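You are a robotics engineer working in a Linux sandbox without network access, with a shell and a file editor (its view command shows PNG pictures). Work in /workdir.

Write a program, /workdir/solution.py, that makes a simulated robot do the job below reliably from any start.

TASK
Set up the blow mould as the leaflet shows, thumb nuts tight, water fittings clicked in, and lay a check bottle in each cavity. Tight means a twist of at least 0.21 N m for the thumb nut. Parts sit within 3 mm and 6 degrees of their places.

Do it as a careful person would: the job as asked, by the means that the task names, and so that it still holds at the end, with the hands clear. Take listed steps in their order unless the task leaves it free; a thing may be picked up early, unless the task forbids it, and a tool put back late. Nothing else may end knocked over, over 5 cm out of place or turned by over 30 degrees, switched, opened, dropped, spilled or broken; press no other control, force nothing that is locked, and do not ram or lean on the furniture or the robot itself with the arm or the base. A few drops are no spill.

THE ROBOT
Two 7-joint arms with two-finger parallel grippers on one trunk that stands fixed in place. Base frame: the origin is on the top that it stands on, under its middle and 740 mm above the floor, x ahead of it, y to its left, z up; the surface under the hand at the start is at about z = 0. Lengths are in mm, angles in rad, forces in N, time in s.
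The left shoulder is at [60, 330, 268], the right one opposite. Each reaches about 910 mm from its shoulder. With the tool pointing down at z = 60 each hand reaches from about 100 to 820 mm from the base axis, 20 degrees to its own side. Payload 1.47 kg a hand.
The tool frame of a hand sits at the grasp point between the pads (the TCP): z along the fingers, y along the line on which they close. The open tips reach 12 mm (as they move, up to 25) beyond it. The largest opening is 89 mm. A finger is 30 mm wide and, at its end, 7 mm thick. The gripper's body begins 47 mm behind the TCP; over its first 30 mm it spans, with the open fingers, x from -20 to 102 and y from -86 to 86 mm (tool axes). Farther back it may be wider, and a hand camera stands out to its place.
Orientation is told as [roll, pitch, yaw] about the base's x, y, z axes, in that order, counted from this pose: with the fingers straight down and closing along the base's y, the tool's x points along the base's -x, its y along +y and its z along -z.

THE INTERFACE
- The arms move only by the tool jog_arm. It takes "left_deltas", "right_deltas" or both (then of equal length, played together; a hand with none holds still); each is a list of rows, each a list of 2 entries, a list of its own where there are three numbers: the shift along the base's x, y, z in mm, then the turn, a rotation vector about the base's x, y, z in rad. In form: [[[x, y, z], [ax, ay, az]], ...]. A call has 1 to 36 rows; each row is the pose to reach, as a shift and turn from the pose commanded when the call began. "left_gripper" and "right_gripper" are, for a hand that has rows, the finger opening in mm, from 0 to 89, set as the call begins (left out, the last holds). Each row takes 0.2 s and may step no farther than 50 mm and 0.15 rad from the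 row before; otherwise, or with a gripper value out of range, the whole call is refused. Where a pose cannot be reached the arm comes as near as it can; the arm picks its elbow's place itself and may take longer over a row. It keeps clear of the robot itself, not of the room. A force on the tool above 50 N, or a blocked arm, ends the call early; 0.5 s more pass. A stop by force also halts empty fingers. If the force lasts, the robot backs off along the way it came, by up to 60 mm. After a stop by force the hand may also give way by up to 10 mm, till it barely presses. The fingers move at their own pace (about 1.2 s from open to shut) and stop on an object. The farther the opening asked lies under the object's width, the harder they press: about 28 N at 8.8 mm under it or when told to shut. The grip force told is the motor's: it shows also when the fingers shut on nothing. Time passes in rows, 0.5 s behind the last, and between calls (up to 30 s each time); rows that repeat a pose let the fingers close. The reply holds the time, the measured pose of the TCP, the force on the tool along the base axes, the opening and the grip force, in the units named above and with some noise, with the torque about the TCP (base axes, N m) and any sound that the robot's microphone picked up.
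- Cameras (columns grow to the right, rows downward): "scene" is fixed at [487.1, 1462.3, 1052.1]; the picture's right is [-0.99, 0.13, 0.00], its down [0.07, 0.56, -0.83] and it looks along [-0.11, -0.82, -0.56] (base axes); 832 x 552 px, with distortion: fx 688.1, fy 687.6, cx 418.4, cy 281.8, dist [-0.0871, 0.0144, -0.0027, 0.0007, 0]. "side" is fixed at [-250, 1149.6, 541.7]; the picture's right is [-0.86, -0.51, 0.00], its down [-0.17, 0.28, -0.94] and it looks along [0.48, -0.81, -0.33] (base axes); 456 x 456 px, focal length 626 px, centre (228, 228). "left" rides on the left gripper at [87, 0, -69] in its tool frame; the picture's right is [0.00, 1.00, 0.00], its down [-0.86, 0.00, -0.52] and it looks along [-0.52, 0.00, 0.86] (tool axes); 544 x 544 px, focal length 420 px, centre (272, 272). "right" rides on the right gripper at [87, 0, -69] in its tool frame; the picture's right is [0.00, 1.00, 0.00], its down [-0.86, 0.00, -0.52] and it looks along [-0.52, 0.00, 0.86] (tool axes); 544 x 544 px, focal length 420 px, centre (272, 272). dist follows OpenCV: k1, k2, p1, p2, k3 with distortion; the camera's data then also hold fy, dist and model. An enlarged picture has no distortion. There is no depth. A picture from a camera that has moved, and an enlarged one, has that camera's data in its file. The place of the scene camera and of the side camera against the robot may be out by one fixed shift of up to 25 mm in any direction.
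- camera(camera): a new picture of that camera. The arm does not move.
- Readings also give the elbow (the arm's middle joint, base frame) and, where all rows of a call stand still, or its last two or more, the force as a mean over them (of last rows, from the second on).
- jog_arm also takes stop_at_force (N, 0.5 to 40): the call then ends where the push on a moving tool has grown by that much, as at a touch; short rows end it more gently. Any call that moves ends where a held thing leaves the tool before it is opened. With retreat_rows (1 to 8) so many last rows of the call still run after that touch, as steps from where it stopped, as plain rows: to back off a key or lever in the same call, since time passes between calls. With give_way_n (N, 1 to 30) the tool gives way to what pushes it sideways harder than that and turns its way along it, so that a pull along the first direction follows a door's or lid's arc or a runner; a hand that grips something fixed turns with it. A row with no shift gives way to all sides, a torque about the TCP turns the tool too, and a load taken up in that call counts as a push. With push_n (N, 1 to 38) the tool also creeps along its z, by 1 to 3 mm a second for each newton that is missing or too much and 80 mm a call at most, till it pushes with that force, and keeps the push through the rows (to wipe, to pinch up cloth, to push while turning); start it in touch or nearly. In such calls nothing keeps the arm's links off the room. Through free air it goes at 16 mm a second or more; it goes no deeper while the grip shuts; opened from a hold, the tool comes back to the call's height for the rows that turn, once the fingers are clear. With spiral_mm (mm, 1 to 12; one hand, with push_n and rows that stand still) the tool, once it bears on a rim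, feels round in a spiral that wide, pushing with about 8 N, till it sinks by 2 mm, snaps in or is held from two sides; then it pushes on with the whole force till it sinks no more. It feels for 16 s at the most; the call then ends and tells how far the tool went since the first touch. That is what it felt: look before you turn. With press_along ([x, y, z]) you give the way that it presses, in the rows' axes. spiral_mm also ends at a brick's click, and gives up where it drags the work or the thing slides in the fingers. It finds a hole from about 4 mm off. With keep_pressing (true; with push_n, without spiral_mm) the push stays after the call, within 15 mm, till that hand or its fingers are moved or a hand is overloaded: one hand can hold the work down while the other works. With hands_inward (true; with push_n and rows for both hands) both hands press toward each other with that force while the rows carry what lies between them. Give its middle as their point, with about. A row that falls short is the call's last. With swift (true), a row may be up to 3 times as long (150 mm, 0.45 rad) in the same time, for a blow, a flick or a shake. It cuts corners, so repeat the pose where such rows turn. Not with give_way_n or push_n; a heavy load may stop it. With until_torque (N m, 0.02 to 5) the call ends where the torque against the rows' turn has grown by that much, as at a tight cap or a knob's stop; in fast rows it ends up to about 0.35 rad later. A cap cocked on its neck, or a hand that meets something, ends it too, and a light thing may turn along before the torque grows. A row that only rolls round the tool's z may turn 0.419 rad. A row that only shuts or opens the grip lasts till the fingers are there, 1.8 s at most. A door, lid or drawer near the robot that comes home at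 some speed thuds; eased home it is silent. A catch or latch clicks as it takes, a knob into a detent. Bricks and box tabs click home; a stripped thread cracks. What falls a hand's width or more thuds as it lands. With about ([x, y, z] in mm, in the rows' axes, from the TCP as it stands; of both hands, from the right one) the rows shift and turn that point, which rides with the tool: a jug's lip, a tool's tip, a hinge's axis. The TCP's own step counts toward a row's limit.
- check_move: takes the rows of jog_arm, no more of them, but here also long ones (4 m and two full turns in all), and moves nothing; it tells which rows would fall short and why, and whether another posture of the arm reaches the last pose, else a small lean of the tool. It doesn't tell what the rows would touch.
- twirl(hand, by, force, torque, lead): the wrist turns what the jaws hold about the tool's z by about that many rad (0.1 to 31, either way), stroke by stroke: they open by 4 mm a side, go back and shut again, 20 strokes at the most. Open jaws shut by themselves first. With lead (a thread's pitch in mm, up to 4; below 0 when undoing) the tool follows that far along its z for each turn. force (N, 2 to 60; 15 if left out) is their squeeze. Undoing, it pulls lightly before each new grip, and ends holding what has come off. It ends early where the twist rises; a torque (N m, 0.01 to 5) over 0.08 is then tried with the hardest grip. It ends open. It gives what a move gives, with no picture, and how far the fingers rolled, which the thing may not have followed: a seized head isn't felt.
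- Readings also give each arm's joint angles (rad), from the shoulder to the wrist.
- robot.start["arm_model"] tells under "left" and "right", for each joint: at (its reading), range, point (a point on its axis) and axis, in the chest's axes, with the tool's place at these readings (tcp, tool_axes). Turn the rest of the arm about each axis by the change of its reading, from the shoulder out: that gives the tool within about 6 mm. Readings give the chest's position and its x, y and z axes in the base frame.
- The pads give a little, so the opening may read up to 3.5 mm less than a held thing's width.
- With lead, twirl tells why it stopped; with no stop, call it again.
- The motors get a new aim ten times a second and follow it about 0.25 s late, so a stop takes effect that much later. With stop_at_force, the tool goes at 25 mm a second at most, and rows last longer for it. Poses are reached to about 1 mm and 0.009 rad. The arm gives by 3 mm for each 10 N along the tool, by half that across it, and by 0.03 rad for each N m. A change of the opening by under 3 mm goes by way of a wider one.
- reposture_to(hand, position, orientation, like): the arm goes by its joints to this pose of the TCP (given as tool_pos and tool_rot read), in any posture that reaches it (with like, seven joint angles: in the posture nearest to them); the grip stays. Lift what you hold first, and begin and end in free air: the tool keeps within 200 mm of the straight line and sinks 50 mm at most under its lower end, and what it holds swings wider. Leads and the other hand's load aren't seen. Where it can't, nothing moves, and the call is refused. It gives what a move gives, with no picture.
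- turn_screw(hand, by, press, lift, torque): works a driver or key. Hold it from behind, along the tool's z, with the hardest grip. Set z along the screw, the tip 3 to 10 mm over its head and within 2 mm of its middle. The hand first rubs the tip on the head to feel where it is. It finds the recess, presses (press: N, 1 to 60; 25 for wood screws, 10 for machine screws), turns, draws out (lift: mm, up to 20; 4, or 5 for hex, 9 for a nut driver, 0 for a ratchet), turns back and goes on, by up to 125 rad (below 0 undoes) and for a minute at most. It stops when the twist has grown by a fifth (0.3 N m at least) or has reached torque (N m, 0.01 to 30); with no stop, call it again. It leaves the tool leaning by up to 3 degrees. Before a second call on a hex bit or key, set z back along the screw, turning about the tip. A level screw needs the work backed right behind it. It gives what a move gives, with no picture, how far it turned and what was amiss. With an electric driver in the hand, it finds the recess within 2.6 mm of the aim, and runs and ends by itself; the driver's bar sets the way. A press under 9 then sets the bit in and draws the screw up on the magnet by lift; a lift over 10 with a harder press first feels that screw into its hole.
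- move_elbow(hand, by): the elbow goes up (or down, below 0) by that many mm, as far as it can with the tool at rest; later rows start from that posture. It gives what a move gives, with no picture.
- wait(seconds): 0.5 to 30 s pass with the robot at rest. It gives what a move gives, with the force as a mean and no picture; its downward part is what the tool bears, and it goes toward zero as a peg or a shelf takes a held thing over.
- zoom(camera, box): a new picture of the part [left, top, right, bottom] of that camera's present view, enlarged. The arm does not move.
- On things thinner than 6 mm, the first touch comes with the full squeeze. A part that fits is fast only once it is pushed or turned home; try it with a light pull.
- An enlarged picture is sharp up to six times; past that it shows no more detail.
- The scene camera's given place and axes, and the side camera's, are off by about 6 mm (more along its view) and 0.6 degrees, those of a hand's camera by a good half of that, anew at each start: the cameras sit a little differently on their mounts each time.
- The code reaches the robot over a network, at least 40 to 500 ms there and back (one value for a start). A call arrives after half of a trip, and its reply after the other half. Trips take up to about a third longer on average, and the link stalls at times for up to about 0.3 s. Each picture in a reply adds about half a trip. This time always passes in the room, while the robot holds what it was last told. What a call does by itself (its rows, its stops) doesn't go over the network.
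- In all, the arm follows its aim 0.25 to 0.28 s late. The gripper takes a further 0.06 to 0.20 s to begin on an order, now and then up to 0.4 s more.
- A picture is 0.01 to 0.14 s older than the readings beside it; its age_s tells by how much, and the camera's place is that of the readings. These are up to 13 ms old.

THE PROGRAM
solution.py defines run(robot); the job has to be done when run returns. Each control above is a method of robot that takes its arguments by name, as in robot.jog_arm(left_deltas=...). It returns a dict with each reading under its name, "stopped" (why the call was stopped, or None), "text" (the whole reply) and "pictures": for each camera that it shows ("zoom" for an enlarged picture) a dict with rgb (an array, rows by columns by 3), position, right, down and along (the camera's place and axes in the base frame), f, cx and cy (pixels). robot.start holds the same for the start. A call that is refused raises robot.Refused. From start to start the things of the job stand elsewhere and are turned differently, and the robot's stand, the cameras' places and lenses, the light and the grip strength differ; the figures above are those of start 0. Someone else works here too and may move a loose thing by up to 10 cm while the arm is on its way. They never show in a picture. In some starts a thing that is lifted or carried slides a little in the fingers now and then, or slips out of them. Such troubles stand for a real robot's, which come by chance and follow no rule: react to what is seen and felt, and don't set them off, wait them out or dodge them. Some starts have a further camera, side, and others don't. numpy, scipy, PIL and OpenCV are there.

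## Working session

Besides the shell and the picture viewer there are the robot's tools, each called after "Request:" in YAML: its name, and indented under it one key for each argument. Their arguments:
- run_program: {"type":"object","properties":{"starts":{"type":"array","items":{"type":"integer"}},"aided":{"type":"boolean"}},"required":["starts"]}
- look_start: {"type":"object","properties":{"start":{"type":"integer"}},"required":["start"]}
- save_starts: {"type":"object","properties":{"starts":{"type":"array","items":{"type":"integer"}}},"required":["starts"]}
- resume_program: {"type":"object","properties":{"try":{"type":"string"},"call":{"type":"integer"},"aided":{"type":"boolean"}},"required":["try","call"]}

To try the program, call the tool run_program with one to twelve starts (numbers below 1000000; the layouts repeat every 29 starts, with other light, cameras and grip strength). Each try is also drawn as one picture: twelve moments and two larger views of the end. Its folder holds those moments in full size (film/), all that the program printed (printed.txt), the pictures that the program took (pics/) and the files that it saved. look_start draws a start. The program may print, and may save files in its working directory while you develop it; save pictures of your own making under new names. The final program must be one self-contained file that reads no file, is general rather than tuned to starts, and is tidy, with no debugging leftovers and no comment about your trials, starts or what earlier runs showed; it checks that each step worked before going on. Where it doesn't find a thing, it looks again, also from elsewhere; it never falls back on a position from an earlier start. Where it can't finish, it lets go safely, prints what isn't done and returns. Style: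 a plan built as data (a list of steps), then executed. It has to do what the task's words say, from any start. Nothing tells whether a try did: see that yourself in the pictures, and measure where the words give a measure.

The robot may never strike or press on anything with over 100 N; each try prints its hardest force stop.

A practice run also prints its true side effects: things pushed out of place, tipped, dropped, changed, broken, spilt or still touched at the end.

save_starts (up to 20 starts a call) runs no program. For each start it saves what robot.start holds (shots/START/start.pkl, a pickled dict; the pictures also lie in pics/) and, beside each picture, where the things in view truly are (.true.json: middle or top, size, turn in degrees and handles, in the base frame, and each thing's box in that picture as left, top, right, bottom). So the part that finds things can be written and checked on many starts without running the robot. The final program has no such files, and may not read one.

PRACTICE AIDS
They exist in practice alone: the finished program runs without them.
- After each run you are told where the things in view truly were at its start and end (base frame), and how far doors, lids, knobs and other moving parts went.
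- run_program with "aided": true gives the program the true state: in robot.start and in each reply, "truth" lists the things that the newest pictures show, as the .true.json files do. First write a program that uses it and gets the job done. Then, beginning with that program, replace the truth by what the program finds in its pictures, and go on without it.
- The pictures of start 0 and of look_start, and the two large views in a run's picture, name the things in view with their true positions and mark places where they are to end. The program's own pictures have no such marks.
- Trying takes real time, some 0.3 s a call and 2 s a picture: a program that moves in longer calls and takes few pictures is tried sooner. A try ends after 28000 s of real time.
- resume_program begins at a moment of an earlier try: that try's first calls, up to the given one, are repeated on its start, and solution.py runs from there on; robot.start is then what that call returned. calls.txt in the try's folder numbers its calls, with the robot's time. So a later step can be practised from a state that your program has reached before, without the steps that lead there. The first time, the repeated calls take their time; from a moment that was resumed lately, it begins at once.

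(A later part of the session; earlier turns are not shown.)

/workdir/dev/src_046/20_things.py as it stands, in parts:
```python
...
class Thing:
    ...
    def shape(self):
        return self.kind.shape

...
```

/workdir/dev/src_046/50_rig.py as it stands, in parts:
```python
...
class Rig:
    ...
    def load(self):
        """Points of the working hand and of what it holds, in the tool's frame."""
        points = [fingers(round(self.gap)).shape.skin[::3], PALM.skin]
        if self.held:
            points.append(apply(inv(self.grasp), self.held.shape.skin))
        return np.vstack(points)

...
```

```bash
cd /workdir; cmp solution.py dev/solution_046.py && cmp solution.py runs/047_start201/solution.py && echo identical; ls runs/047_start201 runs/047_start201/film; grep -n twirl runs/047_start201/calls.txt; for s in 157 175 177 178 179 182 183 185 188 193 200 201; do echo "$s twirls: $(grep -c twirl runs/047_start$s/calls.txt) | $(cat runs/047_start$s/printed.txt | tr '\n' ' ')"; done; ls runs/047_start201/pics | tail -44
```

```text
identical
runs/047_start201:
calls.txt
film
film.png
pics
printed.txt
solution.py

runs/047_start201/film:
00_0s.png
01_36s.png
02_91s.png
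03_137s.png
04_219s.png
05_333s.png
06_522s.png
07_718s.png
08_955s.png
09_1175s.png
10_1452s.png
11_1650s.png
383:383 846.0 s twirl
384:384 907.3 s twirl
385:385 932.9 s twirl
420:420 1050.9 s twirl
421:421 1113.2 s twirl
422:422 1149.0 s twirl
157 twirls: 6 | thumb nut on the far stud: the thumb nut is not where it was. 
175 twirls: 6 | 
177 twirls: 6 | 
178 twirls: 6 | 
179 twirls: 6 | 
182 twirls: 6 | 
183 twirls: 6 | thumb nut on the near stud: the thumb nut was not gripped squarely. 
185 twirls: 6 | base insert on the red side: the base insert was not gripped squarely. 
188 twirls: 6 | base insert on the blue side: the base insert was not gripped squarely. 
193 twirls: 6 | 
200 twirls: 6 | base insert on the blue side: the base insert slipped out of the fingers. base insert on the blue side: the base insert was not gripped squarely. neck insert on the blue side: the neck insert slipped out of the fingers. 
201 twirls: 6 | 
635_zoom.json
635_zoom.png
636_zoom.json
636_zoom.png
643_zoom.json
643_zoom.png
646_zoom.json
646_zoom.png
649_zoom.json
649_zoom.png
657_zoom.json
657_zoom.png
658_zoom.json
658_zoom.png
675_zoom.json
675_zoom.png
684_zoom.json
684_zoom.png
685_zoom.json
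685_zoom.png
700_zoom.json
700_zoom.png
702_zoom.json
702_zoom.png
704_zoom.json
704_zoom.png
706_zoom.json
706_zoom.png
708_zoom.json
708_zoom.png
710_zoom.json
710_zoom.png
712_zoom.json
712_zoom.png
714_zoom.json
714_zoom.png
716_zoom.json
716_zoom.png
719_zoom.json
719_zoom.png
721_zoom.json
721_zoom.png
723_zoom.json
723_zoom.png
```

View /workdir/runs/047_start200/film.png

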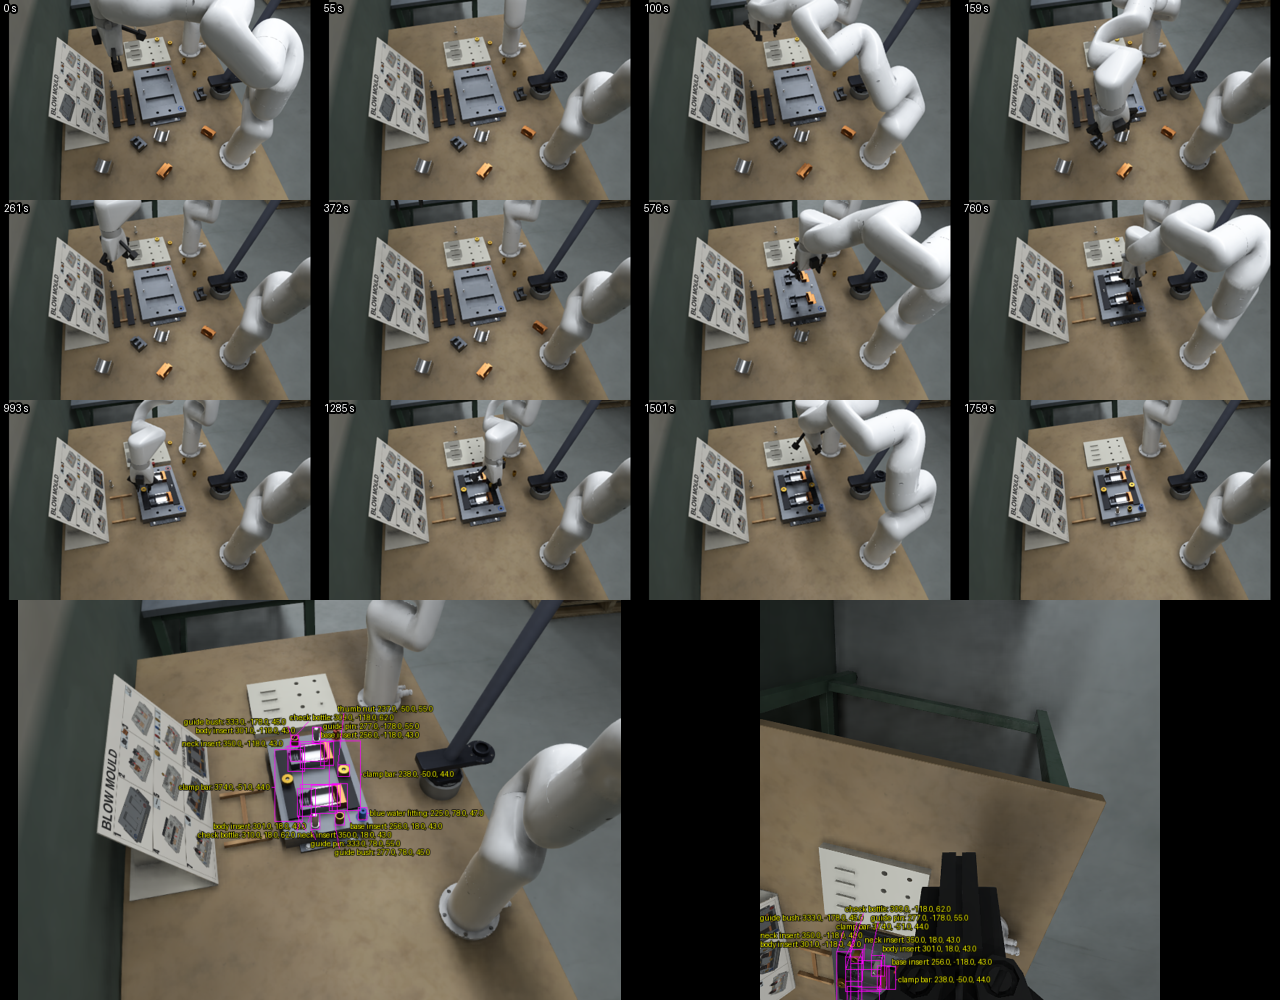

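```bash
cd /workdir; python3 - <<'E'
import cv2,numpy as np,glob,json
S=[157,175,177,178,179,182,183,185,188,193,200,201]
Y={157:-150,175:50,177:-250,178:0,179:-50,182:-250,183:-50,185:-150,188:-50,193:-150,200:-50,201:150}
red=[];end=[]
for s in S:
    d=f'runs/047_start{s}/'
    z=sorted(glob.glob(d+'pics/*_zoom.png'),key=lambda f:int(f.split('/')[-1].split('_')[0]))[-12:]
    a=np.hstack([cv2.resize(cv2.imread(f),(200,200)) for f in z[2:4]]); cv2.putText(a,str(s),(4,16),0,.55,(0,255,255),2); red.append(a)
    im=cv2.imread(sorted(glob.glob(d+'film/*.png'))[-1]); c=json.load(open(d+'pics/000_scene.json'))
    p=np.array([305,Y[s],50])-c['position']; k=im.shape[1]/cv2.imread(d+'pics/000_scene.png').shape[1]
    zz=p@c['along']; u=k*(c['cx']+c['f']*(p@c['right'])/zz); v=k*(c['cy']+c['f']*(p@c['down'])/zz); h=k*c['f']*190/zz
    M=np.array([[2*h/400,0,u-h],[0,2*h/400,v-h]]); b=cv2.warpAffine(im,M,(400,400),flags=cv2.INTER_CUBIC|cv2.WARP_INVERSE_MAP); cv2.putText(b,str(s),(4,20),0,.7,(0,255,255),2); end.append(b)
cv2.imwrite('v/a.png',np.vstack([np.hstack(red[i:i+4]) for i in (0,4,8)]))
cv2.imwrite('v/b.png',np.vstack([np.hstack(end[i:i+4]) for i in (0,4,8)]))
E
```

```text
(no output)
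```

View /workdir/v/a.png

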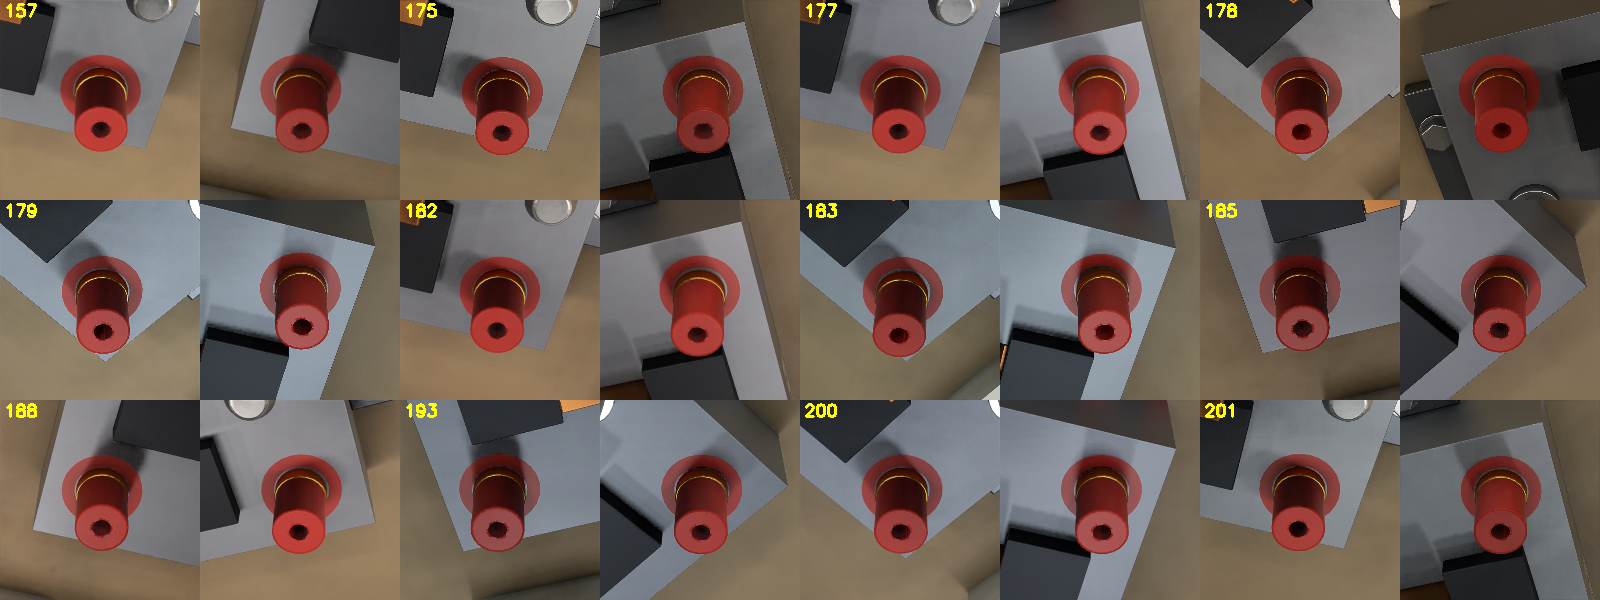

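View /workdir/v/b.png

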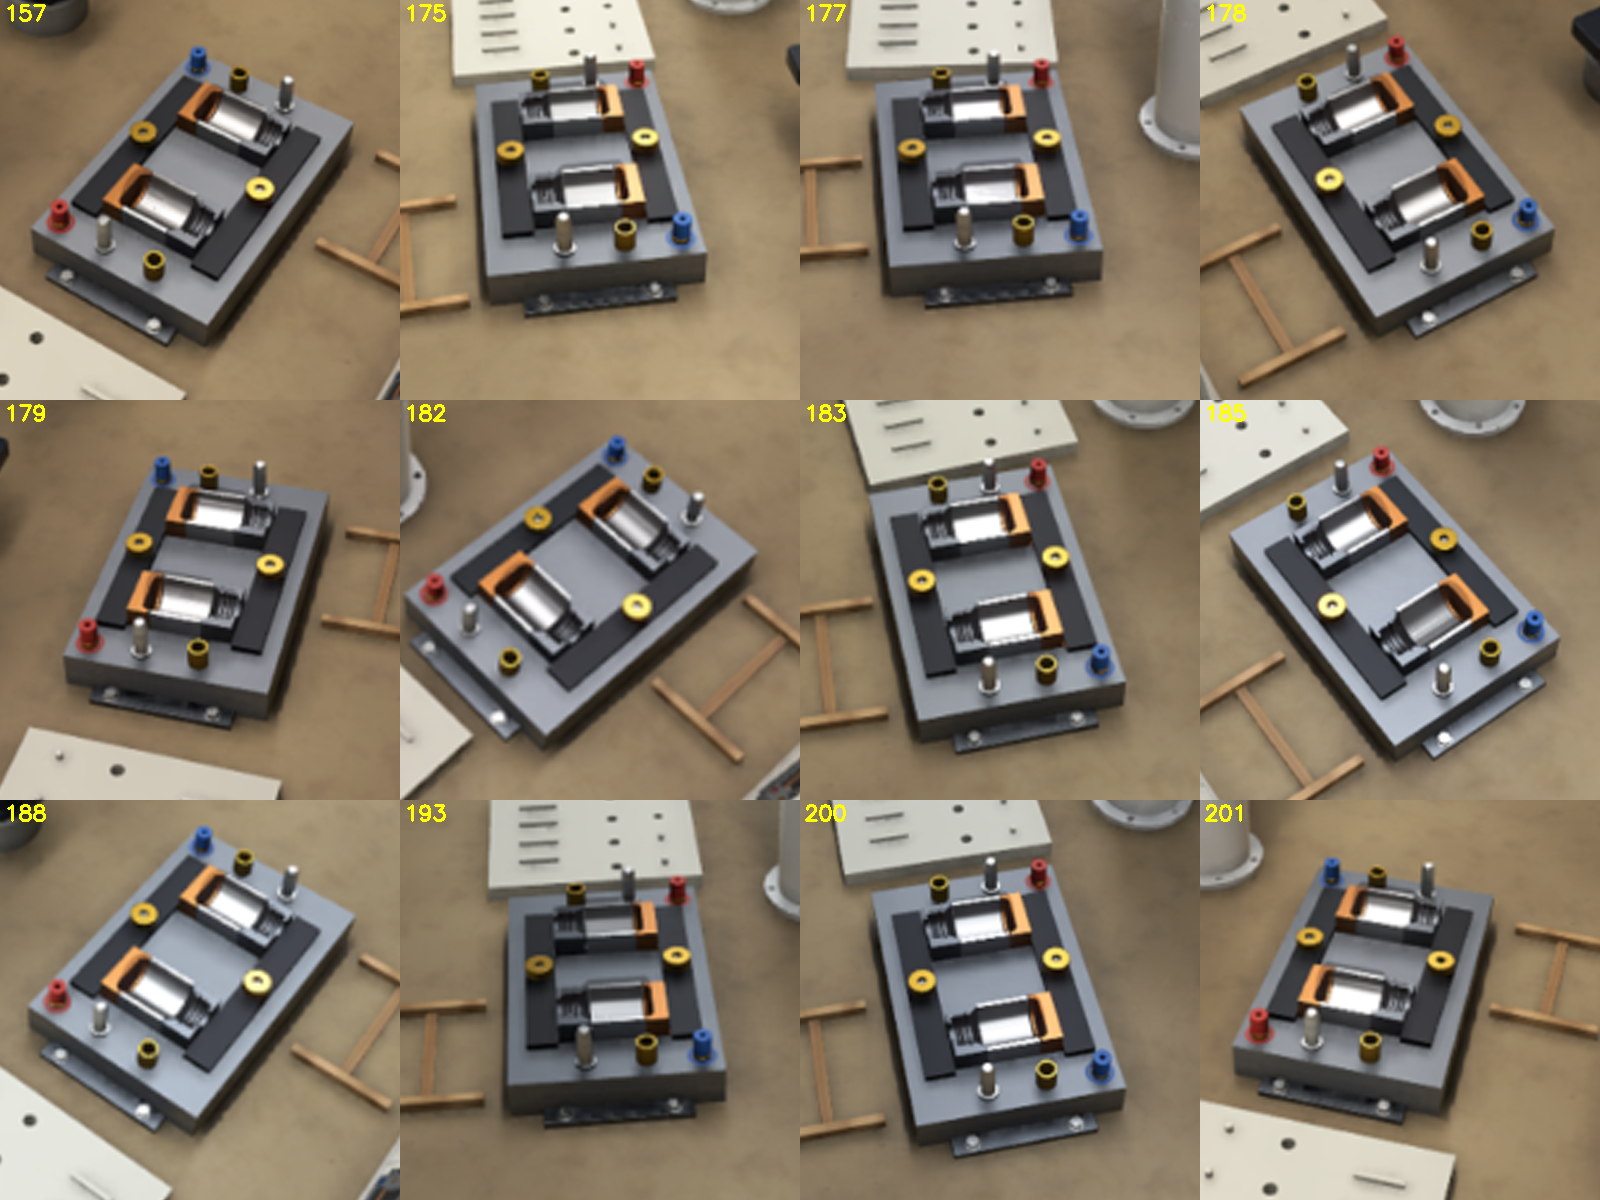

